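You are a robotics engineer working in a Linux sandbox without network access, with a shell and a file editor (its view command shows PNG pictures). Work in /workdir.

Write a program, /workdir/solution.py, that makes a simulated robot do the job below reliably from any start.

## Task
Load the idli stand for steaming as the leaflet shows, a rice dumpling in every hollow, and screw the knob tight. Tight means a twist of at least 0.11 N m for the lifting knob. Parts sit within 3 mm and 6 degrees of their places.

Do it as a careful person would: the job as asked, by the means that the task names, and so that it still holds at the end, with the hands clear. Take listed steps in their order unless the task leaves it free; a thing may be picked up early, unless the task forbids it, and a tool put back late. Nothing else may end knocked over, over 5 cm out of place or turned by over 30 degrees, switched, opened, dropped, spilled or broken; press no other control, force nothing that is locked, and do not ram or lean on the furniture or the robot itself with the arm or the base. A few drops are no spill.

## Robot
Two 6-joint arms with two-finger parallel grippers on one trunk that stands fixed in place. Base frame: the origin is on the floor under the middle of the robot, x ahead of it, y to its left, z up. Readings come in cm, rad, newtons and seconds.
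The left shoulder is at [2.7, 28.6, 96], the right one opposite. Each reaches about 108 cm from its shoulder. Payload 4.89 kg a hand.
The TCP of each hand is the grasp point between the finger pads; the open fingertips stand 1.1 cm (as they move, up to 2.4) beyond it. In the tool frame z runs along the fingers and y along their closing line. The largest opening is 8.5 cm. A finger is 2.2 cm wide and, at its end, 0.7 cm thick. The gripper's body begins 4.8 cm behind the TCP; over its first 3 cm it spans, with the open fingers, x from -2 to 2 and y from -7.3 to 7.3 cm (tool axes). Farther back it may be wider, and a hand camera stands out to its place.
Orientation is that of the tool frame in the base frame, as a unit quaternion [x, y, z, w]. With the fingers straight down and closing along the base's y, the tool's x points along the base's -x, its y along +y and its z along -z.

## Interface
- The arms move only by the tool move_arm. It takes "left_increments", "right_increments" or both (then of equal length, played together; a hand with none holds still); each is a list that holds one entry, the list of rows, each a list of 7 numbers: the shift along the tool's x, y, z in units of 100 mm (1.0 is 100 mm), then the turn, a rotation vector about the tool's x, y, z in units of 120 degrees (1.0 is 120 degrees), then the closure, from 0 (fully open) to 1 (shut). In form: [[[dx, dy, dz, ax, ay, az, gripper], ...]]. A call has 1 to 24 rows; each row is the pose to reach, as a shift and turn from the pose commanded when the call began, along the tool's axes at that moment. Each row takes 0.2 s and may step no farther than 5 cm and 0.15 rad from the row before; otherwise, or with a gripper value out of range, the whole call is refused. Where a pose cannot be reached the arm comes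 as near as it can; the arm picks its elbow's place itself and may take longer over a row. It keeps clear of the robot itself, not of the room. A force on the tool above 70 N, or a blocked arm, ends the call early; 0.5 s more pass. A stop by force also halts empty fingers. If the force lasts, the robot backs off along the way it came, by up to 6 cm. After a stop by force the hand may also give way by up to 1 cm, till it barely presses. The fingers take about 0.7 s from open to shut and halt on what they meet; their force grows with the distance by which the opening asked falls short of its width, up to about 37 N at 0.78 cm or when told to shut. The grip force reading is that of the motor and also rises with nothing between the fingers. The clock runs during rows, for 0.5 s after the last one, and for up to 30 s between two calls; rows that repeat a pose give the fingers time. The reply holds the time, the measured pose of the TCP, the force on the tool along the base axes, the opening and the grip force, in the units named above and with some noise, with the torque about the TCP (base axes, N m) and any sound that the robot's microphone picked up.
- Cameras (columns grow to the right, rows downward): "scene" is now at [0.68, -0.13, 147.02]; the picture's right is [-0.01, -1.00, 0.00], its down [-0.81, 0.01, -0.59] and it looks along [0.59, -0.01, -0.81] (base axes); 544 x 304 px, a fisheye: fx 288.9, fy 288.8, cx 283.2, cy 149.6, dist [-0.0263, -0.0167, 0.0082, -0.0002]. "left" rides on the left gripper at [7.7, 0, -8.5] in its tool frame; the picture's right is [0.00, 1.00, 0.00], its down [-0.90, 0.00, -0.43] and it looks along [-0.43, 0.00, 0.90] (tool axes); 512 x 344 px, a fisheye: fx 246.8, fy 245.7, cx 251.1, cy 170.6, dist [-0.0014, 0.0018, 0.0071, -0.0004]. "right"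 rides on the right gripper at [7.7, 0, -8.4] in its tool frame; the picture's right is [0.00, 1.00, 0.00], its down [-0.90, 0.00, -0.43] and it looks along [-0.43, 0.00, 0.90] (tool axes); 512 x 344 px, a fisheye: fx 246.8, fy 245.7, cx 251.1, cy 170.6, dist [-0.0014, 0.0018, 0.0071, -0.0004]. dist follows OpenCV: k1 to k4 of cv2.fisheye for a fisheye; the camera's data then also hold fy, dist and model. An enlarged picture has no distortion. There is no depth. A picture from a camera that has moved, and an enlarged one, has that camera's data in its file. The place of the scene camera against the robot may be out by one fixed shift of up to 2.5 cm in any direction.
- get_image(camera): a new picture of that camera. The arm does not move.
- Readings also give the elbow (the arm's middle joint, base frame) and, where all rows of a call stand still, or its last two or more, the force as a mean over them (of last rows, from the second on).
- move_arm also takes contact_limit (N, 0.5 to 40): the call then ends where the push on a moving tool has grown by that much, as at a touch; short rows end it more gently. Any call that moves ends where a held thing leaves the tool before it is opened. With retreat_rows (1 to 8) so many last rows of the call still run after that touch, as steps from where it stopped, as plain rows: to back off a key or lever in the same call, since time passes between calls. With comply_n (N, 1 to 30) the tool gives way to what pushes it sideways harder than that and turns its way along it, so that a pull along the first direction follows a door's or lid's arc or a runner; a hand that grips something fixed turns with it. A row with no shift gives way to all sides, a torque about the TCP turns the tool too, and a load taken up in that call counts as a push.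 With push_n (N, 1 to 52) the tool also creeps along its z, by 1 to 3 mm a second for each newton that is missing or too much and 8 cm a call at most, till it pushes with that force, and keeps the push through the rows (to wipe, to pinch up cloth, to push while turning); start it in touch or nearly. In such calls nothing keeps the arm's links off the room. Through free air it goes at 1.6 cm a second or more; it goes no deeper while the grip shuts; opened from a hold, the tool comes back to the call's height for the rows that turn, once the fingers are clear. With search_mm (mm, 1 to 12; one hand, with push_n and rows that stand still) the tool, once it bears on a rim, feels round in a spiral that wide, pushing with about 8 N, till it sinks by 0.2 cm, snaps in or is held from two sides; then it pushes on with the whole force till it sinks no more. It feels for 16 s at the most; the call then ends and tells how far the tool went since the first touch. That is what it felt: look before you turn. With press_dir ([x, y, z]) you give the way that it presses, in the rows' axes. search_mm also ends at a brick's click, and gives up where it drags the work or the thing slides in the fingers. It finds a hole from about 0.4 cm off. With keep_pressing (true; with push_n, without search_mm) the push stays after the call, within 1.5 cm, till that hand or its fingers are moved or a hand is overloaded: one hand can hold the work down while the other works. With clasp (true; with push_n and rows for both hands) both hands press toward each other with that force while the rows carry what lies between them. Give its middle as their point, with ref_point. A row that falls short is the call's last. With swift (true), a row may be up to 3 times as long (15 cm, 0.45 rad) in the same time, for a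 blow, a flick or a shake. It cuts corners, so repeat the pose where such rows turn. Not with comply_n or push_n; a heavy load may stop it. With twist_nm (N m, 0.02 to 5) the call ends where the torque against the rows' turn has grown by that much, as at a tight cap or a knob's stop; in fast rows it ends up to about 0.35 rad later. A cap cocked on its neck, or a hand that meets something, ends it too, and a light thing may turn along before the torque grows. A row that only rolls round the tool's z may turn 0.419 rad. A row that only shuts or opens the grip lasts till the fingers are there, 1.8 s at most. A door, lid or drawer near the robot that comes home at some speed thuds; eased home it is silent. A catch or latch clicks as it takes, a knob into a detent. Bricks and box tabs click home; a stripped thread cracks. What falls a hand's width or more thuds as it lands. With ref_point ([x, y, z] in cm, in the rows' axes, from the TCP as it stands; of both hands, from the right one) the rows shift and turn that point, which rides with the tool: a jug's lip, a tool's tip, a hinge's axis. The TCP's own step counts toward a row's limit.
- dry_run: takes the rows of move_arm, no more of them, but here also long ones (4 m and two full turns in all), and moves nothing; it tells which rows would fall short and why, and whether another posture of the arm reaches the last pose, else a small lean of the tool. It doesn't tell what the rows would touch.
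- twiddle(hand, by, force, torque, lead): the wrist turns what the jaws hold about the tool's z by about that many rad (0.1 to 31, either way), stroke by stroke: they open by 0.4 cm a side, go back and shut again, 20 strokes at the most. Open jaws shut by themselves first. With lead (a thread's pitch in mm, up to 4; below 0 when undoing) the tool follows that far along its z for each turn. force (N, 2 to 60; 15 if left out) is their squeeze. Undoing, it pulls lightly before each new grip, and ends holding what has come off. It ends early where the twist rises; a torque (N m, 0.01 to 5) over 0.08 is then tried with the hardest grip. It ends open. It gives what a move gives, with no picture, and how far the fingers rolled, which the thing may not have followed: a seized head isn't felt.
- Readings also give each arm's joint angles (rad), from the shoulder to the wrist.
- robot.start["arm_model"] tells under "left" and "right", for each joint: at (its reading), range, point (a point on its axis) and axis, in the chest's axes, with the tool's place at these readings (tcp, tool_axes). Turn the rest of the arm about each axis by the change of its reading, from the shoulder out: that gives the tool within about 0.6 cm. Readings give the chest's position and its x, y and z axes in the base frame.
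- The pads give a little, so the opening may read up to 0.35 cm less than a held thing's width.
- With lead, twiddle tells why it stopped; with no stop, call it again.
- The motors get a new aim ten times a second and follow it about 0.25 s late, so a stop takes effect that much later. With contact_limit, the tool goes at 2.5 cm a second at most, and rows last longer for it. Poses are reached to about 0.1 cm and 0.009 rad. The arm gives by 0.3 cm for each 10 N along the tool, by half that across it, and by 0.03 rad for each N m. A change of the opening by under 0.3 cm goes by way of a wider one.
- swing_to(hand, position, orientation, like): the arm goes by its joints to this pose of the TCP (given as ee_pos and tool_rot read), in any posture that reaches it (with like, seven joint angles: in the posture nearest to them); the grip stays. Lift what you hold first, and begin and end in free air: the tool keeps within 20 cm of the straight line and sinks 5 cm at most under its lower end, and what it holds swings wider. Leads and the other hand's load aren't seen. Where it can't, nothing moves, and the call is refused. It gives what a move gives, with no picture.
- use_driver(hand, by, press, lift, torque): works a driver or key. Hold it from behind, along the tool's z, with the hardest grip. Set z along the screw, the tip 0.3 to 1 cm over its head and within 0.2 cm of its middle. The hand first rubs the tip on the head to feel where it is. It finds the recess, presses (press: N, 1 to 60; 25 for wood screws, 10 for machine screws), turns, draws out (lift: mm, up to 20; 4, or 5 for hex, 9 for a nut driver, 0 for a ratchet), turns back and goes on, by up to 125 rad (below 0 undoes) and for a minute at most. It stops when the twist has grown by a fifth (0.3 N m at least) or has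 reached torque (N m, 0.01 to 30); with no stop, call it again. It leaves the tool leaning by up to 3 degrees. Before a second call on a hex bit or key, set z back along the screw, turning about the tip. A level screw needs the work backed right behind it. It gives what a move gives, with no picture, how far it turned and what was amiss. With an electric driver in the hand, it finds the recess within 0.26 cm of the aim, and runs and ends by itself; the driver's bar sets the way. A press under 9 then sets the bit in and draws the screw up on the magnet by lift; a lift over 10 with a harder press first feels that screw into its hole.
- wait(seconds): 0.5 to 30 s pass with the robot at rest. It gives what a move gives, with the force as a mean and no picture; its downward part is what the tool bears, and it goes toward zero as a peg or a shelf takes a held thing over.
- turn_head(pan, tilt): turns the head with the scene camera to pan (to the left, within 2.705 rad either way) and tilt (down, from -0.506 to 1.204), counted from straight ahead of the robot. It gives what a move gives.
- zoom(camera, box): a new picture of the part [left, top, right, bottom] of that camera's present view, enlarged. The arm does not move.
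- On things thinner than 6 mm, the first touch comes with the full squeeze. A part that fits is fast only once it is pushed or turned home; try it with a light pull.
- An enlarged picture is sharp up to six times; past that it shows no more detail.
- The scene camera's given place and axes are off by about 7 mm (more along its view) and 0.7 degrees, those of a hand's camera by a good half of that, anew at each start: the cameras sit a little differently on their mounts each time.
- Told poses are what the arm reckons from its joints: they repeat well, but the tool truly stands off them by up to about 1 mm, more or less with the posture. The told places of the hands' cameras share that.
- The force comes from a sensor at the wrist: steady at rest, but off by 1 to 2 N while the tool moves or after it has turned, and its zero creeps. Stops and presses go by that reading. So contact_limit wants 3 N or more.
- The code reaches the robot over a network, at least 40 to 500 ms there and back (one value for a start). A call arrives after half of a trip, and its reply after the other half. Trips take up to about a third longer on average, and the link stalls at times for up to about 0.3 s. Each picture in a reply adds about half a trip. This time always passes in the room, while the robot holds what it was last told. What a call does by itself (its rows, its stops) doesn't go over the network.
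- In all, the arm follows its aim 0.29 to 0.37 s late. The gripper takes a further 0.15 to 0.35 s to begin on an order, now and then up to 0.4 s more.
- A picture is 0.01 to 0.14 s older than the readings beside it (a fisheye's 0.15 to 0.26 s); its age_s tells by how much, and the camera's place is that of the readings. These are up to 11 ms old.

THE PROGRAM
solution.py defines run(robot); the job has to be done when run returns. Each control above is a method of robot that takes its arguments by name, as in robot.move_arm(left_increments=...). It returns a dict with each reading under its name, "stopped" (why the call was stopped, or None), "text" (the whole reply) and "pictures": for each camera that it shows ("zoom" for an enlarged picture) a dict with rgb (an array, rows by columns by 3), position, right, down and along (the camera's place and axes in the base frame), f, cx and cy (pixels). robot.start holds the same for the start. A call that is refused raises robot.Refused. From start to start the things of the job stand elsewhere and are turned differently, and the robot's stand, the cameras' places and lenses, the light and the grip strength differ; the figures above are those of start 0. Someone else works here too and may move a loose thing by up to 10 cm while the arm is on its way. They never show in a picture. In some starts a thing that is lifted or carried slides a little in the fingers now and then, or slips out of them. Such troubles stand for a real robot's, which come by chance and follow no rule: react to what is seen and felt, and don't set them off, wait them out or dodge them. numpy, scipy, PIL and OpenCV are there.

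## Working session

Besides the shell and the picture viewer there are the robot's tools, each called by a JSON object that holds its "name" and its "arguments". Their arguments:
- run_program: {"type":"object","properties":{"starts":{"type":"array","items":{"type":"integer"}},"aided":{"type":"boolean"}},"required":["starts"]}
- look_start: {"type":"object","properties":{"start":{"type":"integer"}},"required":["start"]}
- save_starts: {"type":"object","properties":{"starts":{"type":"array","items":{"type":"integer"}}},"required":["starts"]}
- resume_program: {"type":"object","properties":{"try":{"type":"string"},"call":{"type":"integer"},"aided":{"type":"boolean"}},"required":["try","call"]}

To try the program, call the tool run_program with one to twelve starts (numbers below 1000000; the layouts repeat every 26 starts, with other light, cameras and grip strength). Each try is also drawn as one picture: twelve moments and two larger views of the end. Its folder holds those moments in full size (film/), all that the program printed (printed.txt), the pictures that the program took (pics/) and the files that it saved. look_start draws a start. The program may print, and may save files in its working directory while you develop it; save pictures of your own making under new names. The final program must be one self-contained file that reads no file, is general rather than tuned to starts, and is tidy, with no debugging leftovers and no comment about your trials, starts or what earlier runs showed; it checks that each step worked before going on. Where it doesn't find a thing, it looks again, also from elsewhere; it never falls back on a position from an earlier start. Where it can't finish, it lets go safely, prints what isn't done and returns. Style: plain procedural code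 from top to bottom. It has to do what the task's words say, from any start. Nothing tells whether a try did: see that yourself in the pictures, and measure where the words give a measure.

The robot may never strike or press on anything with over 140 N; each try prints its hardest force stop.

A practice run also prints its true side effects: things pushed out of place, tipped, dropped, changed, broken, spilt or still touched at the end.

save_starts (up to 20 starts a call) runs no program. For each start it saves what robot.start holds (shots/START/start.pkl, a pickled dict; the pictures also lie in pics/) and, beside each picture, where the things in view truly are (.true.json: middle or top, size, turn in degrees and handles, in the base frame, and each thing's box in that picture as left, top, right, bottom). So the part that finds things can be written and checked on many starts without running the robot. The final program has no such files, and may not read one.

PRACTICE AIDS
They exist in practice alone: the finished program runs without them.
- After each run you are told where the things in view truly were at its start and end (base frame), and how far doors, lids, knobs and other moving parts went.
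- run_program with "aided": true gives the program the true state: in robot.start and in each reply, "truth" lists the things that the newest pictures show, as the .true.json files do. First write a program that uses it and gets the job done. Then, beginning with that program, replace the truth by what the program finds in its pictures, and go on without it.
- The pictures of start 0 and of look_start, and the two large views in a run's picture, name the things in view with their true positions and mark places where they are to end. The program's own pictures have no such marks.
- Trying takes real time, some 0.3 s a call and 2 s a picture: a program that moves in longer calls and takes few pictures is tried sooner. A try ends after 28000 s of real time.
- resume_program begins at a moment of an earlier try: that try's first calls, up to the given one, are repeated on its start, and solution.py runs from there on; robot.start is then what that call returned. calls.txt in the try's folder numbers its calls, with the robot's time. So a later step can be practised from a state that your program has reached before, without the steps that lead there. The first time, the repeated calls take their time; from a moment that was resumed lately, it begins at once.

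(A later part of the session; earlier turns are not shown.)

```bash
cd /workdir && sed -n 1,520p solution.py
```

```text
"""Load the idli stand in the leaflet's order and screw its knob tight.

Lengths are in cm and angles in rad. A pose is [x, y, z, heading, lean]: the TCP, the
direction in which the fingers point, and how far they lean from straight down. The
closing line of the fingers is always level.
"""
import itertools

import cv2
import numpy as np
from scipy.spatial.transform import Rotation

DEG = np.pi / 180
THIRD = 2 * np.pi / 3

# The table and the parts; heights count from a part's own underside.
TABLE = 74.0
FOOT_R, FOOT_H, COLLAR_H, ROD_R, ROD_H, PITCH_MM = 6.04, 0.85, 1.6, 0.4, 15.1, 1.25
PLATE_R, PLATE_H, FACE_H, HUB_R, BORE_R = 7.75, 2.8, 1.32, 1.05, 0.44
HOLLOW_R, HOLLOW_OUT, NEST_H = 2.45, 4.47, 0.38
SPACER_H = 1.9
KNOB_R, KNOB_H = 1.7, 3.5
BALL_R, BALL_H = 1.76, 1.68
TRAY_SIDE, TRAY_H, TRAY_FLOOR = 20.0, 1.4, 0.4
LEAFLET_DEPTH, LEAFLET_WIDTH, LEAFLET_H = 19.3, 42.0, 26.5
TIER = PLATE_H + SPACER_H

# The round edges of the parts: x, y, radius, height of the near and of the far half, number of points.
CIRCLES = {"foot": [(0, 0, FOOT_R, FOOT_H, FOOT_H, 48)],
           "plate": [(0, 0, PLATE_R, 1.2, 1.5, 48), (0, 0, BORE_R, PLATE_H, 2.55, 12)]
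           + [(HOLLOW_OUT * np.cos(a), HOLLOW_OUT * np.sin(a), HOLLOW_R, FACE_H, FACE_H, 24)
              for a in THIRD * np.arange(3)],
           "spacer": [(0, 0, HUB_R, 1.93, 1.97, 32), (0, 0, BORE_R, 1.8, 1.7, 16)],
           "knob": [(0, 0, 1.64, 1.95, 3.25, 40)]}
CIRCLES["rim"] = CIRCLES["plate"][:1]
SLIDE = np.eye(6)[:2]
SLIDE_AND_TURN = np.diag([1, 1, 0, 0, 0, 0.2])[[0, 1, 5]]
ROCK = np.diag([0.3, 0.3, 0.1, 0.05, 0.05, 0.2])
TUMBLE = np.diag([0.3, 0.3, 0.3, 0.05, 0.05, 0.2])

# The parts that can fall over, as cylinders about their middles (radius, from, to), and how they rest (tilt, height).
DRUMS = {"spacer": [(HUB_R, -0.95, 0.95), (BORE_R, -0.95, 0.95)],
         "knob": [(HUB_R, -1.8, 0.1), (1.66, 0.15, 1.45), (BORE_R, -1.8, 0)]}
RESTS = {"spacer": [(0, 0.95), (90, 1.0)], "knob": [(0, 1.75), (73, 1.5), (90, 1.65), (180, 1.85)]}

# Views from several sides: heading and lean of the hand, slant of the line of sight, camera height.
CALIBRATION_VIEWS = [(-70, 20, 35, 26), (0, 35, 48, 23), (70, 20, 35, 26), (0, 10, 33, 36)]
CLOSE_VIEWS = [(-55, 25, 38, 20), (0, 15, 22, 22), (55, 25, 38, 20)]

# The search: its area and grid, and the radius and height of the round patch that each small part makes.
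AREA_X, AREA_Y, CELL = (57.0, 134.0), (-90.0, 56.0), 0.4
SURVEY_BOXES = {"left": [[190, 10, 380, 200], [50, 65, 240, 255]],
                "right": [[62, 12, 252, 202], [185, 25, 375, 215], [300, 45, 490, 235]]}
SURVEY_SPOTS = {"right": [(74, -22), (100, -20), (100, -50), (74, -50)],
                "left": [(74, 4), (100, 6), (100, 30), (74, 30)]}
FINGERS_ROW = 200
FILLED = 1.03
COUNT = {"plate": 3, "dumpling": 9, "spacer": 2, "knob": 1}
BLOB = {"dumpling": (1.75, 1.7), "spacer": (1.15, 1.1), "knob": (1.65, 2.3)}

# How each part is held: a point of the tool, the height on the part's axis where it goes, and the part's width there.
GRIP = {"foot": (np.array([0, 0, 0.8]), 12.5, 0.8), "plate": (np.array([0.95, 0, 2.37]), 1.58, 2.0),
        "spacer": (np.array([0.95, 0, 2.37]), 0.3, 2.05), "knob": (np.array([0, 0, 1.2]), 2.6, 3.35),
        "dumpling": (np.array([0, 0, 1.4]), BALL_H, 3.5)}
LEANS = {"foot": [25, 30, 35, 40, 45], "plate": [36, 32, 28, 40, 24, 44], "spacer": [27, 22, 32, 38, 44, 50],
         "knob": [15, 8, 22, 30, 38, 44, 50], "dumpling": [22, 15, 28, 8, 34, 40, 46, 52]}
HEADINGS = np.arange(-100, 101, 4) * DEG
HOVER, PLAY, DROP, THREAD_H, PINCH_H = 11.0, 0.75, 0.45, 0.7, 1.5

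# Where the knob is dabbed down round the rod's tip (ahead, aside), its twist in N m, with margins over 0.11,
# and how far the hand bears down on it to keep the stand from turning along.
DABS = sorted(((0.2 * column + 0.1 * (row % 2), 0.18 * row) for column in range(-4, 5) for row in range(-2, 3)),
              key=lambda dab: np.hypot(dab[0], 1.8 * dab[1]))[:30]
TWIST_AIM, TWIST_LEAST, BEAR_DOWN = 0.16, 0.13, 0.25

# The most setbacks in a row, and the most times that the stand is moved.
PATIENCE, SHIFTS = 8, 5

# The arms.
SIDE = {"left": -1, "right": 1}
OTHER = {"left": "right", "right": "left"}
UPPER_ARM, FOREARM, WRIST_OFFSET, WRIST_LINK, TOOL_LENGTH = 42.5, 39.2, 13.4, 10.0, 24.2
FULL_OPENING = 8.5
CAMERA = np.array([7.7, 0, -8.5])
UPRIGHT_REACH = 87.0
REST = {"left": np.array([46.0, 30.0, 114.0, -25 * DEG, 35 * DEG]),
        "right": np.array([47.0, -38.0, 114.0, 10 * DEG, 35 * DEG])}


def wrap(angle, period=2 * np.pi):
    return (angle + period / 2) % period - period / 2


def unit(vectors):
    return vectors / np.linalg.norm(vectors, axis=-1, keepdims=True)


def bearing(angle):
    return np.stack([np.cos(angle), np.sin(angle), np.zeros_like(angle)], -1)


def spokes(count):
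    return bearing(np.linspace(0, 2 * np.pi, count, endpoint=False))


def raised(pose, height):
    return pose + np.array([0, 0, height, 0, 0])


def gap(a, b):
    return np.hypot(a[0] - b[0], a[1] - b[1])


# ---------------------------------------------------------------- the arm's geometry

def axes_of(pose):
    """The tool's x, y and z as columns, for one pose or an array of poses."""
    ch, sh = np.cos(pose[..., 3]), np.sin(pose[..., 3])
    cl, sl = np.cos(pose[..., 4]), np.sin(pose[..., 4])
    return np.stack([np.stack([-ch * cl, -sh * cl, -sl], -1),
                     np.stack([-sh, ch, 0 * ch], -1),
                     np.stack([ch * sl, sh * sl, -cl], -1)], -1)


def poses_at(point, in_tool, headings, leans):
    """All poses with these headings and leans that put a point of the tool on a point of the room."""
    poses = np.array([[0, 0, 0, h, l] for l in np.atleast_1d(leans) for h in np.atleast_1d(headings)], float)
    poses[:, :3] = point - axes_of(poses) @ in_tool
    return poses


def shoulder(hand):
    return np.array([6.0, -42.0 * SIDE[hand], 96.0])


def straight_heading(hand, point):
    """The heading at which the fingers point along the arm."""
    way = point[:2] - shoulder(hand)[:2]
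    return np.arctan2(way[1], way[0]) - SIDE[hand] * np.arcsin(WRIST_OFFSET / np.hypot(*way))


def posture(hand, poses):
    """The stretch that the arm has to spare (below 0: out of reach) and its two wrist housings."""
    axes = axes_of(poses)
    along = axes[..., 2]
    wrist = poses[:, :3] - TOOL_LENGTH * along - shoulder(hand)
    span = np.maximum(np.hypot(wrist[:, 0], wrist[:, 1]), WRIST_OFFSET + 1)
    plane = np.arctan2(wrist[:, 1], wrist[:, 0]) - SIDE[hand] * np.arcsin(WRIST_OFFSET / span)
    normal = bearing(plane + np.pi / 2)
    link = unit(np.cross(along, normal))
    inner = wrist - WRIST_LINK * link
    outer = inner - SIDE[hand] * WRIST_OFFSET * normal
    spare = UPPER_ARM + FOREARM - 0.4 - np.linalg.norm(outer, axis=1)
    roll = np.arccos(np.clip(-np.sum(link * axes[..., 0], 1), -1, 1))
    awkward = (roll > 2.75) | (np.abs(np.sum(along * normal, 1)) > 0.8) | (span < 24)
    return np.where(awkward, -9.0, spare), inner + shoulder(hand), outer + shoulder(hand)


def tip_length(opening):
    """How far the fingertips stand beyond the TCP."""
    return 2.4 - 1.3 * ((opening - 1) / 7.5) ** 2


def hand_balls(opening):
    """The gripper as balls [x, y, z, radius] in the tool frame."""
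    half, tip = opening / 2, tip_length(opening)
    finger = [[x, half + 0.35, tip - 0.35, 0.38] for x in (-0.75, 0, 0.75)]
    finger += [[x, half + 0.65, tip - back, 0.72] for x in (-0.45, 0.45) for back in (1.4, 2.2, 3.1)]
    finger += [[0, half + 1.1, tip - 4.4, 1.3], [0, half + 2.2, tip - 5.3, 1.3], [0, half / 2 + 3.8, -5.8, 1.4],
               [0, 5.0, -8.3, 1.6], [0, 2.3, -8.0, 2.1], [-4.4, 0.8, -9.7, 1.25], [-4.4, 0.8, -11.2, 1.25]]
    finger += [[x, half / 2 + 1.2, -5.0, 0.9] for x in (-1.0, 1.0)]
    finger += [[x, half / 2 + y, z, 0.55] for x in (-1.45, 1.45) for y, z in ((1.3, -4.9), (0.9, -5.7), (0.7, -6.4))]
    body = [[0, 0, -7.6, 2.0], [8.0, 0, -10.2, 2.0], [5.0, 0, -11.6, 1.0], [0, 0, -24.2, 5.0]]
    body += [[0, 0, z, 4.0] for z in (-13.0, -16.0, -20.0)]
    return np.array(finger + [[x, -y, z, r] for x, y, z, r in finger] + body)


def in_box_axes(x, y, box):
    """Distances from the two middle lines of a rectangle [x, y, turn, half depth, half width]."""
    x, y, c, s = x - box[0], y - box[1], np.cos(box[2]), np.sin(box[2])
    return np.abs(c * x + s * y), np.abs(c * y - s * x)


def outside_box(x, y, box):
    ahead, aside = in_box_axes(x, y, box)
    return np.maximum(ahead - box[3], aside - box[4])


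def distances(job, points, posts):
    """From each point to the wall, the tray's rim, the leaflet or a post [x, y, radius, top, rounding]."""
    x, y, z = np.moveaxis(points - [0, 0, TABLE], -1, 0)
    least = y - job["wall"]
    for post_x, post_y, radius, top, rounding in posts:
        out, over = np.hypot(x - post_x, y - post_y) - radius, z + TABLE - top
        outside = np.hypot(np.maximum(out, 0), np.maximum(over, 0))
        least = np.minimum(least, outside + np.minimum(np.maximum(out, over), 0) - rounding)
    if job["tray"] is not None:
        least = np.minimum(least, np.hypot(outside_box(x, y, job["tray"]) + 0.3, np.maximum(z - TRAY_H + 0.4, 0)) - 0.4)
    if job["leaflet"] is not None:
        ahead, aside = in_box_axes(x, y, job["leaflet"])
        slope = unit(np.array([LEAFLET_DEPTH / 2, LEAFLET_H]))
        off_face = ahead * slope[1] - (LEAFLET_H - z) * slope[0]
        past_ridge = np.maximum((z - LEAFLET_H) * slope[1] - ahead * slope[0], 0)
        past_side = np.maximum(aside - LEAFLET_WIDTH / 2, 0)
        least = np.minimum(least, np.sqrt(off_face ** 2 + past_ridge ** 2 + past_side ** 2) - 1)
    return least


def clearance(job, hand, poses, balls, posts):
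    """The least gap that the hand's balls and the wrist keep, for each pose."""
    _, inner, outer = posture(hand, poses)
    points = poses[:, None, :3] + np.einsum("nij,kj->nki", axes_of(poses), balls[:, :3])
    points = np.concatenate([points, inner[:, None], outer[:, None], (inner + outer)[:, None] / 2], 1)
    radii = np.concatenate([balls[:, 3], [6.0, 7.0, 5.0]])
    behind = np.concatenate([balls[:, 2] < -7, [True] * 3])
    least = np.minimum(distances(job, points, posts), np.where(behind, points[..., 2] - TABLE, 99))
    return np.min(least - radii - 0.3 * behind, 1)


def along_path(poses, step, turn=0.12):
    """Poses at even steps along straight legs through the given poses, without the first."""
    legs = []
    for a, b in zip(poses[:-1], poses[1:]):
        count = int(np.ceil(max(np.linalg.norm(b[:3] - a[:3]) / step, np.hypot(*(b[3:] - a[3:])) / turn, 1)))
        legs.append(a + (b - a) * np.linspace(0, 1, count + 1)[1:, None])
    return np.concatenate(legs)


# ---------------------------------------------------------------- moving

def tool_axes(job, hand):
    return Rotation.from_quat(job["now"][hand + "_tool_rot"]).as_matrix()


def pose_of(job, hand):
    axes = tool_axes(job, hand)
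    heading = straight_heading(hand, np.array(job["now"][hand + "_ee_pos"]))
    heading += wrap(np.arctan2(-axes[0, 1], axes[1, 1]) - heading)
    lean = np.arctan2(axes[:, 2] @ bearing(heading), -axes[2, 2])
    return np.array([*job["now"][hand + "_ee_pos"], heading, lean])


def send(job, hand, rows, **options):
    rows = [[float(v) for v in row] + [float(job["closure"][hand])] for row in rows]
    job["now"] = job["robot"].move_arm(**{hand + "_increments": [rows]}, **options)
    return job["now"]["stopped"]


def move(job, hand, poses, step=3.5, **options):
    """Go through the poses on straight legs and come to rest. Gives the reason if the arm was stopped."""
    path = list(along_path([pose_of(job, hand), *poses], step))
    path += [path[-1]] * 2
    place, axes = np.array(job["now"][hand + "_ee_pos"]), tool_axes(job, hand)
    for first in range(0, len(path), 24):
        part = path[first:first + 24]
        rows = [[*(axes.T @ (pose[:3] - place) / 10),
                 *(Rotation.from_matrix(axes.T @ axes_of(pose)).as_rotvec() / THIRD)] for pose in part]
        stopped = send(job, hand, rows, **options)
        if stopped:
            return stopped
        place, axes = part[-1][:3], axes_of(part[-1])
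    return None


def set_fingers(job, hand, opening):
    job["closure"][hand] = np.clip(1 - opening / FULL_OPENING, 0, 1)
    send(job, hand, [[0] * 6] * 3)
    return job["now"][hand + "_grip_width"]


# ---------------------------------------------------------------- pictures and outlines

def prepared(raw, tool):
    """A picture with its told camera data and the tool's axes at that time."""
    logs = np.log(raw["rgb"].astype(np.float32) + 8)
    return {"told": (np.array(raw["position"]), np.array([raw["right"], raw["down"], raw["along"]]).T),
            "tool": tool, "rgb": raw["rgb"].astype(np.float32), "dist": raw.get("dist"),
            "focal": np.array([raw["f"], raw.get("fy", raw["f"])]), "centre": np.array([raw["cx"], raw["cy"]]),
            "colour": np.dstack([logs[..., 0] - logs[..., 1], logs[..., 1] - logs[..., 2], logs[..., 1]])}


def mounted(pic, mount):
    """The picture with the camera's shift and turn on its mount put right."""
    position, axes = pic["told"]
    pic["position"] = position + pic["tool"] @ mount[:3]
    pic["axes"] = Rotation.from_rotvec(pic["tool"] @ mount[3:]).as_matrix() @ axes
    return pic


def project(pic, points):
    local = (points - pic["position"]) @ pic["axes"]
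    aside = np.hypot(local[..., 0], local[..., 1]) + 1e-9
    angle = np.minimum(np.arctan2(aside, local[..., 2]), 1.5)
    if pic["dist"] is None:
        bent = np.tan(angle)
    else:
        bent = angle * np.polyval([*pic["dist"][::-1], 1], angle ** 2)
    return local[..., :2] * (bent / aside)[..., None] * pic["focal"] + pic["centre"]


def sample(pic, layer, points):
    """The values of a layer of the picture where the points appear; nan outside it."""
    pixels = project(pic, points).astype(np.float32).reshape(-1, 2)
    padded = np.pad(pixels, ((0, -len(pixels) % 512), (0, 0))).reshape(-1, 512, 2)
    values = cv2.remap(pic[layer], padded, None, cv2.INTER_LINEAR, borderValue=[np.nan] * 4)
    return values.reshape(padded.size // 2, -1)[:len(pixels)].reshape(points.shape[:-1] + pic[layer].shape[2:])


def round_ways(pic, centres, count):
    """Directions all round the line of sight to each centre."""
    sight = unit(centres - pic["position"])[..., None, :]
    across = unit(np.cross(sight, [0, 0, 1]))
    angles = np.linspace(0, 2 * np.pi, count, endpoint=False)[:, None]
    return np.cos(angles) * across + np.sin(angles) * np.cross(across, sight)


def outline(pic, kind, base, axes):
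    """Points on the edges that a part shows, and the ways out across them, square to the line of sight."""
    if kind == "dumpling":
        centre = base + [0, 0, BALL_H]
        ways = round_ways(pic, centre, 32)
        return centre + BALL_R * ways, ways
    eye, points, tangents = (pic["position"] - base) @ axes, [], []
    for x, y, radius, near, far, count in CIRCLES[kind]:
        out = spokes(count)
        circle = [x, y, 0] + radius * out
        circle[:, 2] = np.where(np.sum(out * (eye - circle), 1) > 0, near, far)
        crisp = (out @ unit(eye * [1, 1, 0]) < 0.3) | (kind != "knob")
        points.append(circle[crisp])
        tangents.append(np.cross([0, 0, 1], out[crisp]))
    points, tangents = np.concatenate(points), np.concatenate(tangents)
    return base + points @ axes.T, unit(np.cross(points - eye, tangents)) @ axes.T


def edge_offsets(pic, points, ways, reach):
    """For each point, how far along its way the strongest edge lies, and how strong it is."""
    steps = np.linspace(-reach, reach, 33)
    lines = points[:, None] + steps[:, None] * ways[:, None]
    values = np.sqrt(sample(pic, "rgb", lines))
    slope = np.nan_to_num(np.linalg.norm(values[:, 4:] - values[:, :-4], axis=2))
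    peak = np.argmax(slope, 1)
    top = np.maximum(slope - 0.7 * slope.max(1, keepdims=True), 0) * (np.abs(np.arange(29) - peak[:, None]) <= 3)
    return top @ steps[2:-2] / (top.sum(1) + 1e-9), slope.max(1)


def edge_scores(pic, outlines, steps, enough):
    """For each outline, how much the colour changes across it, from 0 to 1."""
    inner, outer = [np.sqrt(sample(pic, "rgb", outlines + side * steps)) for side in (-1, 1)]
    return np.nan_to_num(np.minimum(np.linalg.norm(outer - inner, axis=2) / enough, 1)).mean(1)


def solve(design, offsets, weights, tolerance, stiffness=1e-3):
    """Least squares that disregards offsets far from the fit; also gives each one's agreement, 0 to 1."""
    agree = np.ones(len(offsets))
    for width in tolerance * np.array([4, 3, 2, 1.5, 1, 1, 1]):
        weighted = design * (weights * agree)[:, None]
        change = np.linalg.solve(weighted.T @ design + stiffness * np.eye(design.shape[1]), weighted.T @ offsets)
        agree = 1 / (1 + ((offsets - design @ change) / width) ** 2) ** 2
    return change, agree


def fit(pic, kind, base, axes, freedoms, reaches=(0.8, 0.45, 0.3, 0.3)):
    """Move a part till its edges lie on those of the picture, and tell what share of them does.

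    Each freedom is a row [shift, turn about the base]; the longer the row, the more readily it is used.
    """
    for reach in reaches:
        points, ways = outline(pic, kind, base, axes)
        offsets, strengths = edge_offsets(pic, points, ways, reach)
        weights = np.minimum(strengths / 1.2, 1)
        design = np.hstack([ways, np.cross(points - base, ways)]) @ freedoms.T
        change, agree = solve(np.column_stack([design, np.full(len(ways), 0.2)]), offsets, weights,
                              0.03 + reach / 5, 0.1)
        twist = change[:-1] @ freedoms
        base, axes = base + twist[:3], Rotation.from_rotvec(twist[3:]).as_matrix() @ axes
    return base, axes, np.mean(agree * (strengths > 0.35))


def fit_mount(pics, base):
    """The camera's shift and turn on its mount and the foot's place that agree best with all the pictures."""
    mount = np.zeros(6)
    for reach in (1.6, 0.9, 0.5, 0.4, 0.4):
        design, offsets, strengths = [], [], []
        for pic in pics:
            points, ways = outline(mounted(pic, mount), "foot", base, np.eye(3))
            levers = np.cross(points - pic["position"], ways) / 40
            by_mount = -np.hstack([ways @ pic["tool"], levers @ pic["tool"]])
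            design.append(np.column_stack([by_mount, ways[:, :2], np.ones(len(ways))]))
            offset, strength = edge_offsets(pic, points, ways, reach)
            offsets.append(offset)
            strengths.append(strength)
        weights = np.minimum(np.concatenate(strengths) / 1.5, 1)
        change, agree = solve(np.vstack(design), np.concatenate(offsets), weights, 0.03 + reach / 5, 0.003)
        mount, base = mount + change[:6] / [1, 1, 1, 40, 40, 40], base + [*change[6:8], 0]
    return mount, base, (agree * (weights > 0.25)).reshape(len(pics), -1).mean(1).min()


def turned(yaw):
    return Rotation.from_rotvec([0, 0, yaw]).as_matrix()


def yaw_of(axes):
    return np.arctan2(axes[1, 0] - axes[0, 1], axes[0, 0] + axes[1, 1])


def hollows_of(base, axes, height=FACE_H):
    return base + (HOLLOW_OUT * bearing(THIRD * np.arange(3)) + [0, 0, height]) @ axes.T


def turned_to_hollows(pic, base, axes):
    """A plate's axes, turned about its hub so that its hollows are most darkly rimmed."""
    turns = [axes @ turned(yaw) for yaw in np.arange(0, THIRD, 2 * DEG)]
    centres, out = np.array([hollows_of(base, turn) for turn in turns])[:, :, None], spokes(24) @ axes.T
    inner, outer = [sample(pic, "colour", centres + (HOLLOW_R + step) * out)[..., 2] for step in (-0.25, 0.25)]
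    return turns[np.argmax(np.nan_to_num(np.clip(outer - inner, -0.04, 0.12)).sum((1, 2)))]


def plate_pose(pic, base):
    """The place, axes and quality of a level plate that lies near base."""
    base = fit(pic, "rim", base, np.eye(3), SLIDE)[0]
    return fit(pic, "plate", base, turned_to_hollows(pic, base, np.eye(3)), SLIDE_AND_TURN, (0.45, 0.3, 0.3))


def drum_edges(kind, axis, sight):
    """The visible edges of a tilted part about its middle, and the ways across them."""
    across, points, tangents = unit(np.cross(axis, sight)), [], []
    angles = np.linspace(0, 2 * np.pi, 20, endpoint=False)[:, None]
    out = np.cos(angles) * across + np.sin(angles) * np.cross(axis, across)
    for radius, low, high in DRUMS[kind]:
        count = max(int(3 * (high - low) * np.linalg.norm(np.cross(axis, sight))), 1)
        line = np.linspace(low, high, count + 2)[1:-1, None] * axis
        points += [end * axis + radius * out for end in (low, high)] + [line + radius * across, line - radius * across]
        tangents += [np.cross(axis, out), np.cross(axis, out), np.tile(axis, (2 * count, 1))]
    points, tangents = np.concatenate(points), np.concatenate(tangents)
    rays = points[:, None] - np.arange(0.05, 4, 0.1)[:, None] * sight
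    along, off = rays @ axis, np.linalg.norm(np.cross(rays, axis), axis=-1)
    inside = [(off < radius - 0.03) & (along > low) & (along < high) for radius, low, high in DRUMS[kind]]
    hidden = np.any(inside, (0, 2))
    return points[~hidden], unit(np.cross(tangents, sight))[~hidden]


def resting_pose(pics, kind, bases):
    """The quality, the place under the middle and the axis of the way of resting that fits the pictures best."""
    found = []
    for tilt, height in RESTS[kind]:
        for yaw in np.arange(0, 360 if tilt % 180 else 1, 6) * DEG:
            axis, scores = np.sin(tilt * DEG) * bearing(yaw) + [0, 0, np.cos(tilt * DEG)], 0
            centres = bases + [0, 0, height]
            for pic in pics:
                points, ways = drum_edges(kind, axis, unit(centres.mean(0) - pic["position"]))
                scores += edge_scores(pic, centres[:, None] + points, 0.1 * ways, 2.5) / len(pics)
            found.append((scores.max(), bases[np.argmax(scores)], axis))
    return max(found, key=lambda pose: pose[0])


# ---------------------------------------------------------------- finding things on the table

def ramp(values, low, high):
    return np.clip((values - low) / (high - low), 0, 1)


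def table_grid(height, step=CELL):
    xs, ys = np.arange(*AREA_X, step), np.arange(*AREA_Y, step)
    return np.stack(np.meshgrid(xs, ys, [TABLE + height], indexing="ij"), -1)[:, :, 0]


def table_colour(pics):
    """The colour of the red table top in this camera's pictures."""
    colours = np.concatenate([sample(pic, "colour", table_grid(0, 1.0)).reshape(-1, 3) for pic in pics])
    return np.median(colours[colours[:, 0] > np.nanmedian(colours[:, 0])], 0)


def toned(pic, table):
    """Add layers that tell from 0 to 1 how much each pixel looks like steel or like one of the small parts."""
    red, green, light = np.moveaxis(pic["colour"] - table, -1, 0)
    pale = -red / 0.49
    yellow = green + 0.17 * pale
    pic["steel"] = ramp(pale, 0.45, 0.85) * ramp(light, -0.3, 0.1)
    pic["dumpling"] = ramp(pale, 0.45, 0.75) * ramp(light, 0.0, 0.4) * (0.4 + 0.6 * ramp(yellow, 0.01, 0.06))
    pic["spacer"] = ramp(yellow, 0.12, 0.35) * ramp(light, -1.3, -0.8)
    pic["knob"] = ramp(pale, 0.4, 0.7) * (1 - ramp(light, 0.0, 0.3))
    pic["redness"], pic["yellow"] = red + light, yellow
    pic["thing"] = np.maximum(ramp(pale, 0.35, 0.7), pic["spacer"])
    return pic


def covered(pics, layer, points):
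    """The least value that the pictures show for the points: bare table in any one view clears a point."""
    return np.nan_to_num(np.fmin.reduce([sample(pic, layer, points) for pic in pics]))


def peaks(scores, points, apart, least, count):
    """The best points, at least so far apart, each with its score."""
    found, scores = [], scores.copy()
    while len(found) < count and scores.size and scores.max() > least:
        best = np.unravel_index(np.argmax(scores), scores.shape)
        found.append((points[best].copy(), scores[best]))
        scores[np.linalg.norm(points[..., :2] - points[best][:2], axis=-1) < apart] = -1
    return found


def around(point, reach, step):
    """A level grid of points within reach of a point."""
    steps = step * np.arange(-int(reach / step), int(reach / step) + 1)
    shifts = np.stack(np.meshgrid(steps, steps, [0]), -1).reshape(-1, 3)
    return point + shifts[np.linalg.norm(shifts, axis=1) <= reach]


def rim_scores(pic, kind, bases, axes):
    """How much of an edge the picture shows round a plate or the stand's foot at each of these places."""
    radius, height = (PLATE_R, FACE_H) if kind == "plate" else (FOOT_R, FOOT_H)
    out = spokes(40) @ axes.T
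    return edge_scores(pic, bases[:, None] + radius * out + height * axes[:, 2], 0.3 * out, 2)


def find_round(pic, kind, base, reach):
    """The place, axes and quality of the plate or the stand's foot that fits best within reach of base."""
    bases = around(base, reach, 0.3)
    poses = [plate_pose(pic, at) if kind == "plate" else fit(pic, kind, at, np.eye(3), SLIDE)
             for at, _ in peaks(rim_scores(pic, kind, bases, np.eye(3)), bases, 1.2, -0.5, 4)]
```

```bash
cd /workdir && sed -n 520,1000p solution.py
```

```text
             for at, _ in peaks(rim_scores(pic, kind, bases, np.eye(3)), bases, 1.2, -0.5, 4)]
    return max(poses, key=lambda pose: pose[2])


def find_leaning(pics, base):
    """The place, axes and quality of a plate near base that may lean on something, from pictures from several sides."""
    bases = np.vstack([around(base + [0, 0, height], 4.6, 0.45) for height in np.arange(0, 4.3, 0.7)])
    starts, poses = [], []
    for axes in Rotation.from_rotvec(around(np.zeros(3), 0.65, 0.16)).as_matrix():
        scores = sum(rim_scores(pic, "plate", bases, axes) for pic in pics)
        starts.append((scores.max(), bases[np.argmax(scores)], axes))
    for _, base, axes in sorted(starts, key=lambda start: -start[0])[:6]:
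        for pic in pics * 3:
            base, axes, _ = fit(pic, "rim", base, axes, TUMBLE, (0.6,))
        axes, qualities = turned_to_hollows(pics[1], base, axes), []
        for pic in pics * 4:
            base, axes, quality = fit(pic, "plate", base, axes, TUMBLE, (0.3,))
            qualities.append(quality)
        poses.append((base, axes, np.mean(qualities[-len(pics):])))
    return max(poses, key=lambda pose: pose[2])


def hollow_scores(pic, base, axes, knob=False):
    """For each hollow of a plate, how much it shows a cream ball lit from above; nan where it is hidden."""
    scores = []
    for nest in hollows_of(base, axes, NEST_H):
        centre = nest + [0, 0, BALL_H]
        rings = centre + BALL_R * np.multiply.outer([0.4, 0.6, 0.8, 1.0], round_ways(pic, centre, 24))
        cream, light = np.percentile(sample(pic, "yellow", rings[:3]), 80), sample(pic, "colour", rings)[..., 2]
        shading = np.median(light[:2, 2:11]) - np.median(light[2:, 16:21])
        roundness = fit(pic, "dumpling", nest, np.eye(3), SLIDE, (0.45, 0.3))[2]
        to_knob = base + np.outer([3.5, 5.5], [0, 0, 1]) - centre
        hidden = knob and np.linalg.norm(np.cross(to_knob, unit(centre - pic["position"])), axis=1).min() < 2.4
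        scores.append(np.nan if hidden else 10 * cream + roundness + shading / 4)
    return np.array(scores)


def shape_scores(steel, outside):
    """How well steel ends at a shape's border, and how much of it it fills; outside gives the distance out of it."""
    distance = outside(*np.meshgrid(*[np.arange(-24, 24.01, CELL)] * 2, indexing="ij"))
    zones = [distance < -0.2, (distance < -0.2) & (distance > -2.5), (distance > 0.2) & (distance < 1.6)]
    whole, inner, outer = [cv2.filter2D(steel, -1, zone / zone.sum(), borderType=cv2.BORDER_CONSTANT) for zone in zones]
    return inner - outer, whole


def find_discs(steel, allowed, radius, least, count):
    """The places where discs best fit a map of the steel on the table."""
    scores = shape_scores(steel, lambda x, y: np.hypot(x, y) - radius)[0] * allowed
    return [place for place, _ in peaks(scores, table_grid(0), 1.7 * radius, least, count)]


def find_box(pics, half_depth, half_width, height):
    grid = table_grid(height)
    steel, found = covered(pics, "steel", grid), []
    for turn in np.arange(-45, 45, 3) * DEG:
        scores, filled = shape_scores(steel, lambda x, y: outside_box(x, y, [0, 0, turn, half_depth, half_width]))
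        for at, score in peaks(scores * (filled > 0.77), grid, 1, 0.45, 1):
            found.append((score, [*at[:2], turn, half_depth, half_width]))
    return max(found)[1] if found else None


def find_wall(pics):
    """The y of the table's right edge, which the wall stands close behind."""
    grid = table_grid(0)
    bare = np.mean(1 - covered(pics, "thing", grid)[grid[:, 0, 0] < 105], 0) > 0.5
    runs = np.convolve(bare, np.ones(8), "valid") == 8
    return grid[0, np.argmax(runs), 1]


def blob_scores(pic, kind, centres):
    """How much more a round patch of the part's size looks like the part than its surroundings do."""
    ways, radius = round_ways(pic, centres, 14), BLOB[kind][0]
    core, inner, outer = [centres[:, None] + share * radius * ways for share in (0.4, 0.85, 1.25)]
    if kind == "knob":
        darker = ramp(sample(pic, "redness", outer) - sample(pic, "redness", inner), 0.05, 0.4)
        return darker.mean(1) * (sample(pic, "thing", core).mean(1) + sample(pic, kind, inner).mean(1)) / 2
    core, inner, outer = [sample(pic, kind, ring).mean(1) for ring in (core, inner, outer)]
    return (core + 2 * inner) / 3 - outer


def on_support(job, points):
    """The points set down on the table, or on the tray's floor where they are over it."""
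    points = points.copy()
    points[..., 2] = TABLE
    if job["tray"] is not None:
        points[..., 2] += TRAY_FLOOR * (outside_box(points[..., 0], points[..., 1], job["tray"]) < -0.5)
    return points


def is_free(job, points):
    """Whether each point is over a part of the table that the leaflet, the stand and the known plates leave free."""
    x, y = points[..., 0], points[..., 1]
    free = (y > job["wall"] + 1) & (x > 59) & (x < 120)
    if job["leaflet"] is not None:
        free &= outside_box(x - 8, y, np.add(job["leaflet"], [0, 0, 0, 8, 0])) > 0.8
    for centre in [thing["base"] for thing in job["things"] if thing["kind"] == "plate"]:
        free &= gap((x, y), centre) > PLATE_R + 0.3
    return free & (gap((x, y), job["stand"]) > (PLATE_R if job["plates"] else FOOT_R + 0.5))


def find_small(pics, kind, bases, count):
    """The likeliest of these places for so many small parts of a kind."""
    bases = bases[covered(pics, "thing", bases + [0, 0, BLOB[kind][1]]) > 0.2]
    if not (len(bases) and count):
        return []
    by_place = {}
    for pic in pics:
        scores = blob_scores(pic, kind, bases + [0, 0, BLOB[kind][1]])
        by_place.setdefault(tuple(pic["position"].round()), []).append(scores)
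    scores = np.array([np.fmax.reduce(part) for part in by_place.values()])
    mean = np.nansum(scores, 0) / np.maximum(np.isfinite(scores).sum(0), 1)
    scores = np.nan_to_num(np.fmax.reduce(scores) + 2 * mean) / 3
    return [base for base, _ in peaks(scores, bases, 1.9 * BLOB[kind][0] + 0.2, 0.2, count)]


# ---------------------------------------------------------------- planning

def next_part(job):
    """The leaflet's order: a plate, its three dumplings, then a spacer, or the knob on the third plate."""
    if job["plates"] == job["spacers"]:
        return "plate"
    if len(job["filled"]) < 3:
        return "dumpling"
    if job["plates"] < 3:
        return "spacer"
    return None if job["knobs"] else "knob"


def used(job, kind):
    """How many parts of a kind are on the stand."""
    return 3 * max(job["plates"] - 1, 0) + len(job["filled"]) if kind == "dumpling" else job[kind + "s"]


def seat(job):
    """Where the underside of the next part on the rod comes to rest; the knob stays up on the thread's start."""
    height = COLLAR_H + PLATE_H * job["plates"] + SPACER_H * job["spacers"] + THREAD_H * (job["plates"] == 3)
    return job["stand"] + [0, 0, height]


def top_plate(job):
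    return job["stand"] + [0, 0, COLLAR_H + TIER * (job["plates"] - 1)]


def handy_yaw(job):
    """The turn of a plate that points one hollow at the right arm, so that none lies behind the rod."""
    way = shoulder("right") - job["stand"]
    return np.arctan2(way[1], way[0])


def part_posts(kind, base):
    shapes = {"dumpling": [(0, BALL_H, BALL_R)], "spacer": [(HUB_R, SPACER_H, 0)], "knob": [(KNOB_R, KNOB_H, 0)],
              "plate": [(PLATE_R, 1.5, 0), (HUB_R, PLATE_H, 0)], "foot": [(FOOT_R, FOOT_H, 0), (ROD_R, ROD_H, 0)]}
    return [[base[0], base[1], radius, base[2] + top, rounding] for radius, top, rounding in shapes[kind]]


def obstacles(job, without=None):
    """Everything round on the table, as posts, but for one loose thing, the stand, its top plate's face or its knob."""
    posts = [post for thing in job["things"] if thing is not without
             for post in part_posts(thing["kind"], thing["base"])]
    if without != "stand":
        posts += part_posts("foot", job["stand"])
    if job["knobs"] and without != "knob":
        posts += part_posts("knob", seat(job))
    if job["plates"] and without != "stand":
        posts += part_posts("plate", top_plate(job) - [0, 0, 1.2 * (without == "face")])[:1]
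        for nest in hollows_of(top_plate(job), turned(job["yaw"]), NEST_H)[sorted(job["filled"])]:
            posts += part_posts("dumpling", nest)
    return posts


def opening_for(kind):
    return GRIP[kind][2] + 2 * PLAY


def grip_poses(kind, base, headings, leans):
    return poses_at(base + [0, 0, GRIP[kind][1]], GRIP[kind][0], headings, leans)


def grip_scores(job, hand, kind, poses, rise, posts):
    """How well the open hand can go down to each grip from a height and shut; over 0 if it can."""
    spare = np.minimum(posture(hand, poses)[0], posture(hand, raised(poses, rise))[0])
    scores = np.full(len(poses), -9.0)
    reached = np.flatnonzero(spare > 0.3)
    if len(reached):
        poses, balls = poses[reached], hand_balls(opening_for(kind))
        room = np.min([clearance(job, hand, raised(poses, height), balls, posts) for height in (0, 2, 5, 8, rise)]
                      + [clearance(job, hand, poses, hand_balls(GRIP[kind][2]), posts) + 0.2], 0)
        scores[reached] = np.where(room > 0.05, 1 + np.minimum(room, 0.7), room - 0.05) - 0.1 / spare[reached]
    return scores


def rate_grips(job, hand, kind, base, rise, leans, posts):
    """Grips on a part for each lean and heading, with their scores; those that strain the arm least are preferred."""
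    poses = grip_poses(kind, base, straight_heading(hand, base) + HEADINGS, leans)
    scores = grip_scores(job, hand, kind, poses, rise, posts).reshape(len(leans), -1)
    dislike = 0.02 * np.arange(len(leans)) + np.maximum(leans - 38 * DEG, 0)
    return poses.reshape(len(leans), -1, 5), scores - 0.12 * np.abs(HEADINGS) - dislike[:, None]


def rise_over_rod(base):
    """How far over its place a part must be for it and the fingertips to clear the rod."""
    return TABLE + ROD_H + 1.3 - base[2]


def plan_transfer(job, hand, kind, thing, target, turn=None):
    """The best grip at a thing and at its target, at one lean, with its score (over 0: it can be done).

    With turn, the heading is to change by that much, give or take thirds of a circle.
    """
    leans = np.array(LEANS[kind]) * DEG
    picks, pick_scores = rate_grips(job, hand, kind, thing["base"], HOVER, leans, obstacles(job, thing))
    puts, put_scores = rate_grips(job, hand, kind, target, rise_over_rod(target), leans, obstacles(job, "face"))
    a, b = pick_scores[:, :, None], put_scores[:, None]
    scores = 0.8 * np.minimum(a, b) + 0.1 * (a + b)
    if turn is not None:
        left = np.abs(wrap(turn - puts[:, None, :, 3] + picks[:, :, None, 3], THIRD))
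        scores = scores * np.where(scores > 0, np.where(left < 2.1 * DEG, 1, 0.4 - 0.3 * left), 1)
    lean, pick, put = np.unravel_index(np.argmax(scores), scores.shape)
    return scores[lean, pick, put], picks[lean, pick], puts[lean, put]


def rate_low_grips(job, hand, thing, spot, step, pinch):
    """Grips of many headings and leans, and their scores. The fingertips just clear a spot or, in a pinch, a rim."""
    straight = straight_heading(hand, spot)
    headings = step * (np.round(straight / step) + np.arange(-int(2.6 / step), int(2.6 / step) + 1))
    if pinch:
        poses = poses_at([*spot[:2], TABLE + PINCH_H], np.array([0.7, 0, 2.37]), headings, np.arange(5, 46, 5) * DEG)
        poses[:, 2] += 0.4 * np.sin(poses[:, 4])
    else:
        poses = poses_at(spot, np.array([0, 0, 2.3]), headings, np.arange(-60, 51, 5) * DEG)
        poses[:, 2] += 0.2 + 1.1 * np.abs(np.sin(poses[:, 4]))
    scores = grip_scores(job, hand, thing["kind"], poses, HOVER, obstacles(job, thing))
    dislike = 0.15 * np.abs(poses[:, 3] - straight) + 0.3 * poses[:, 4] ** 2
    return poses, np.where(scores > 0, scores, 5 * scores - 2) - dislike


def plan_righting(job, hand, thing, axis, pinch):
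    """The score, the hand and the grips for putting a fallen part upright on a free spot, or else laying it there.

    A pinch takes a spacer that lies against a rim by the top of its two ends; where it is tried, it is preferred.
    """
    picks, here = rate_low_grips(job, hand, thing, thing["base"], 6 * DEG, pinch)
    across = np.abs(axes_of(picks)[..., 1] @ axis)
    here[(across < 0.998) & ((across > 0.05) | pinch)] = -99
    spots = table_grid(0, 1.0)
    x, y = spots[..., 0], spots[..., 1]
    spots = on_support(job, spots[(x > 65) & (y > job["wall"] + 22) & (y < 12) & (gap((x, y), thing["base"]) > 6)])
    merits = np.minimum(distances(job, spots, obstacles(job, thing)), 8) - 0.15 * gap(spots.T, shoulder(hand))
    rated = [rate_low_grips(job, hand, thing, spot, 15 * DEG, pinch) for spot, _ in peaks(merits + 30, spots, 6, 0, 6)]
    puts, there = map(np.concatenate, zip(*rated))
    there += 0.03 * np.minimum(puts[:, 0] - 73, 0)
    outward, upward = [axis @ axes_of(picks) @ axes_of(puts)[:, row].T for row in (0, 2)]
    if thing["kind"] == "spacer":
        outward, upward = -np.abs(outward), np.abs(upward)
    tilt = np.arccos(np.clip(upward, -1, 1))
    scores = here[:, None] + there - np.minimum(4 * tilt, 1.9 + 2 * np.abs(tilt - np.pi / 2) + 0.4 * outward)
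    pick, put = np.unravel_index(np.argmax(scores), scores.shape)
    return scores[pick, put] + 2.5 * pinch, hand, picks[pick], puts[put]


def plan_lifting(job, hand, thing):
    """The score, the hand and the grip for a leaning plate's hub, and the lean that makes the plate level."""
    axis, plans = thing["axes"][:, 2], []
    for heading, lean in itertools.product(straight_heading(hand, thing["base"]) + HEADINGS, LEANS["plate"]):
        pitch, roll = np.arcsin(bearing(heading + np.array([0, np.pi / 2])) @ axis)
        hub = thing["base"] + GRIP["plate"][1] * axis + [0, 0, 0.1 + 2.4 * abs(roll)]
        pick = poses_at(hub, GRIP["plate"][0], heading, lean * DEG - pitch)
        score = grip_scores(job, hand, "plate", pick, HOVER, obstacles(job, thing))[0]
        plans.append((score * np.exp(-3 * abs(roll) - 0.01 * abs(lean - 32)), hand, pick[0], lean * DEG))
    return max(plans, key=lambda plan: plan[0])


def load_balls(kind, lean):
    """The part in the hand as balls in the tool frame."""
    balls = {"dumpling": [[0, 0, BALL_H, BALL_R]], "spacer": [[0, 0, 1.0, 1.3]], "knob": [[0, 0, 1.8, 1.9]]}.get(kind)
    if balls is None:
        balls = [[*(share * (PLATE_R - 0.7) * out + [0, 0, 0.8]), 0.9] for out in spokes(24) for share in (0.5, 1)]
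    balls = np.array(balls, float)
    balls[:, :3] = GRIP[kind][0] + (balls[:, :3] - [0, 0, GRIP[kind][1]]) @ axes_of(np.array([0, 0, 0, 0, lean]))
    return balls


def plan_way(job, hand, start, goal, balls, posts):
    """A clear way between two poses. By choice it is low at the lower end and level for some way at the higher one."""
    low, high = sorted([start, goal], key=lambda pose: pose[2])
    corner = high + (low - high) * min(20 / (gap(low, high) + 1e-6), 1)
    corner[2] = high[2]
    bends = np.array([corner, (corner + high) / 2][::1 if low is start else -1])
    needed = min(1.5, *clearance(job, hand, np.array([start, goal]), balls, posts)) - 0.1
    chance = np.random.default_rng(0)
    for spread in np.linspace(0, 1, 600):
        way = bends + spread * (chance.normal(size=(2, 5)) * [12, 12, 7, 0.4, 0.15] + [-8, 0, 3, 0, 0])
        path = along_path([start, *way, goal], 1.5)
        if (way[:, 2].min() >= low[2] and way[:, 0].min() > 40 and posture(hand, path)[0].min() > 0
                and clearance(job, hand, path, balls, posts).min() > needed):
            return [*way, goal]
    raise RuntimeError(f"there is no clear way for the {hand} hand")


def crowding(spots, base):
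    """How far a part lies within the zone that the loaded stand would overhang or hide at each spot."""
    ahead, aside = base[0] - spots[..., 0], base[1] - spots[..., 1]
    return PLATE_R + 3.5 - np.hypot(ahead - np.clip(ahead, 0, 6), aside)


def stand_spot(job, shunned=None):
    """The nearest free spot, at best the present one, where the arms can work on the stand, clear of a shunned part."""
    spots = np.vstack([job["stand"], table_grid(0, 0.5).reshape(-1, 3)])
    left, right = [gap(spots.T, shoulder(hand)) for hand in ("left", "right")]
    strain = np.maximum(left - 100, 0) + np.maximum(right - 92, 0)
    margin = np.min([104.5 - left, 96 - right, UPRIGHT_REACH - np.minimum(left, right), spots[:, 0] - 68], 0)
    if margin[0] > -0.6 and shunned is None:
        return spots[0]
    room, shift = distances(job, spots, obstacles(job, "stand")), gap(spots.T, job["stand"])
    cost = shift + 3 * np.maximum(shift - 4.3, 0) + 1.5 * strain + 3 * np.maximum(PLATE_R + 2.2 - room, 0)
    if shunned is not None:
        cost += 8 * np.maximum(crowding(spots, shunned) + 2.5, 0)
    return spots[np.argmin(np.where((margin > 0) & (room > PLATE_R + 0.3), cost, np.inf))]


# ---------------------------------------------------------------- looking about

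def look(job, hand, box=None):
    """A picture from a hand's camera, whole or a box of it enlarged."""
    if box is None:
        raw = job["robot"].get_image(camera=hand)["pictures"][hand]
    else:
        raw = job["robot"].zoom(camera=hand, box=box)["pictures"]["zoom"]
    pic = mounted(prepared(raw, tool_axes(job, hand)), job["mount"][hand])
    return toned(pic, job["table"][hand]) if hand in job["table"] else pic


def holding(job):
    return job["held"] is not None and abs(job["now"][job["hand"] + "_grip_width"] - GRIP[job["held"]][2]) < 0.35


def go(job, hand, poses):
    """Move through free air."""
    stopped = move(job, hand, poses)
    if job["held"] and not holding(job):
        raise RuntimeError(f"the {job['held']} slipped out of the fingers")
    if stopped:
        raise RuntimeError(f"the {hand} hand was stopped on its way")


def travel(job, hand, goal):
    """Take the hand and its load to a pose on a clear way."""
    start, balls = pose_of(job, hand), hand_balls(job["now"][hand + "_grip_width"])
    if gap(start, goal) < 0.3 and np.abs(start - goal)[2:].max() < 0.2:
        return
    if job["held"] and hand == job["hand"]:
        balls = np.vstack([balls, load_balls(job["held"], goal[4])])
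    go(job, hand, plan_way(job, hand, start, goal, balls, obstacles(job)))


def take_over(job, hand):
    """Make room for this hand, and go by its own measure of the stand."""
    travel(job, OTHER[hand], REST[OTHER[hand]])
    job["stand"] = job["axis"].get(hand, job["stand"])


def view(job, hand, target, aside, lean, slant, height):
    """A picture of a target from that side, slant (in degrees) and height, or from as near to there as the arm gets."""
    balls, posts = hand_balls(FULL_OPENING), obstacles(job)
    for easing in np.linspace(0, 1, 21):
        heading = straight_heading(hand, target) + aside * DEG * (1 - easing)
        eye = target + [0, 0, height] - bearing(heading) * height * np.tan((slant + easing * (58 - slant)) * DEG)
        pose = poses_at(eye, CAMERA, heading, (lean + easing * (40 - lean)) * DEG)
        if posture(hand, pose)[0][0] > 1 and clearance(job, hand, pose, balls, posts)[0] > 2:
            travel(job, hand, pose[0])
            break
    return look(job, hand)


def stand_is_at(job, base, share=1.0):
    shift = share * (base - job["stand"]) * [1, 1, 0]
    job["stand"] = job["stand"] + shift
    job["axis"] = {hand: axis + shift for hand, axis in job["axis"].items()}


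def nearer_hand(job, base):
    """Hand the work over to the calibrated hand that is nearer to a place."""
    hand = min(job["axis"], key=lambda hand: gap(shoulder(hand), base))
    take_over(job, hand)
    return hand


def note(job, kind, base, axes, doubt=0):
    """List a loose part. A place where one was sought in vain is doubted."""
    doubt += sum(gap(base, place) < 1.5 for place in job["missed"][kind])
    job["things"].append({"kind": kind, "base": base, "axes": axes, "doubt": doubt})


def note_plates(job, pics, loose):
    """List the loose plates. Unless all plainly lie flat, each patch of steel is looked at from three sides."""
    grid = table_grid(1.6)
    steel, allowed = covered(pics, "steel", grid), is_free(job, grid)
    poses = [max((plate_pose(pic, place) for pic in pics), key=lambda pose: pose[2])
             for place in find_discs(steel, allowed, PLATE_R, 0.55, loose)]
    if sum(quality > 0.4 for _, _, quality in poses) == loose and not job["missed"]["plate"]:
        for base, axes, _ in poses:
            note(job, "plate", base, axes)
        return
    if job["tray"] is not None:
        steel *= outside_box(grid[..., 0], grid[..., 1], job["tray"]) > 0.5
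    for _ in range(loose + 3):
        places = find_discs(steel * is_free(job, grid), allowed, PLATE_R, 0.1, 1)
        if not places or len(job["things"]) == loose:
            return
        hand = nearer_hand(job, places[0])
        base, axes, quality = find_leaning([view(job, hand, places[0], *side) for side in CLOSE_VIEWS], places[0])
        allowed &= gap((grid[..., 0], grid[..., 1]), places[0]) > 4
        if axes[2, 2] > np.cos(2.5 * DEG) and base[2] < TABLE + 0.35:
            base[2] = TABLE
        if quality > 0.33 and all(gap(base, other["base"]) > 1.5 for other in job["things"]):
            note(job, "plate", base, axes)


def take_stock(job, pics):
    """Note where the leaflet, the tray and the loose parts are."""
    job["leaflet"] = find_box(pics, LEAFLET_DEPTH / 2, LEAFLET_WIDTH / 2, 0) or job["leaflet"]
    job["tray"], job["things"] = find_box(pics, TRAY_SIDE / 2, TRAY_SIDE / 2, 1.0) or job["tray"], []
    note_plates(job, pics, COUNT["plate"] - job["plates"])
    bases = on_support(job, table_grid(0, 0.3))
    bases = bases[is_free(job, bases) & (bases[..., 1] < 38)]
    for kind in BLOB:
        loose = COUNT[kind] - used(job, kind)
        for rank, base in enumerate(find_small(pics, kind, bases, loose and loose + len(job["missed"][kind]))):
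            note(job, kind, base, np.eye(3), 0.5 * (rank >= loose))


def close_pictures(job):
    """Pictures of all parts of the table from above, with the fingers blanked out."""
    pics = []
    for hand, spots in SURVEY_SPOTS.items():
        take_over(job, hand)
        for spot in spots:
            pic = view(job, hand, np.array([*spot, TABLE]), 0, 18, 25, 33)
            pic["rgb"][FINGERS_ROW:] = pic["colour"][FINGERS_ROW:] = np.nan
            pics.append(toned(pic, job["table"][hand]))
    return pics


def first_look(job):
    """Enlarged pictures from the hands' places of rest; they tell the table's colour, the wall and the leaflet."""
    for hand in SIDE:
        go(job, hand, [raised(pose_of(job, hand), 5), REST[hand]])
    pics = {hand: [look(job, hand, box) for box in SURVEY_BOXES[hand]] for hand in SIDE}
    job["table"] = {hand: table_colour(pics[hand]) for hand in SIDE}
    right, left = [[toned(pic, job["table"][hand]) for pic in pics[hand]] for hand in ("right", "left")]
    job["wall"], job["leaflet"] = find_wall(right), find_box(right + left, LEAFLET_DEPTH / 2, LEAFLET_WIDTH / 2, 0)
    return right + left


def find_stand(job, pics):
    """Find the bare stand by its foot. Each picture is searched alone, as uncalibrated cameras disagree."""
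    for pic in pics:
        found = find_discs(covered([pic], "steel", table_grid(FOOT_H)), 1, FOOT_R, 0.8, 1)
        if found:
            job["stand"] = job["origin"] = found[0]
            return
    raise RuntimeError("the stand was not found")


def calibrate(job, hand):
    """Find how the hand's camera sits on its mount, and the stand's axis, from views of the foot from several sides."""
    take_over(job, hand)
    pics = {}
    for side in CALIBRATION_VIEWS * 3:
        pics[side] = view(job, hand, job["stand"], *side)
        base, _, quality = find_round(pics[side], "foot", job["stand"], 11)
        if quality > 0.45 and gap(base, job["stand"]) > 2:
            stand_is_at(job, base)
            pics = {}
        if len(pics) == len(CALIBRATION_VIEWS):
            mount, base, quality = fit_mount(list(pics.values()), job["stand"])
            if quality > 0.55 and np.abs(mount[:3]).max() < 2:
                job["mount"][hand], job["axis"][hand], job["stand"] = mount, base, base
                return
    raise RuntimeError("the stand's foot could not be measured")
```

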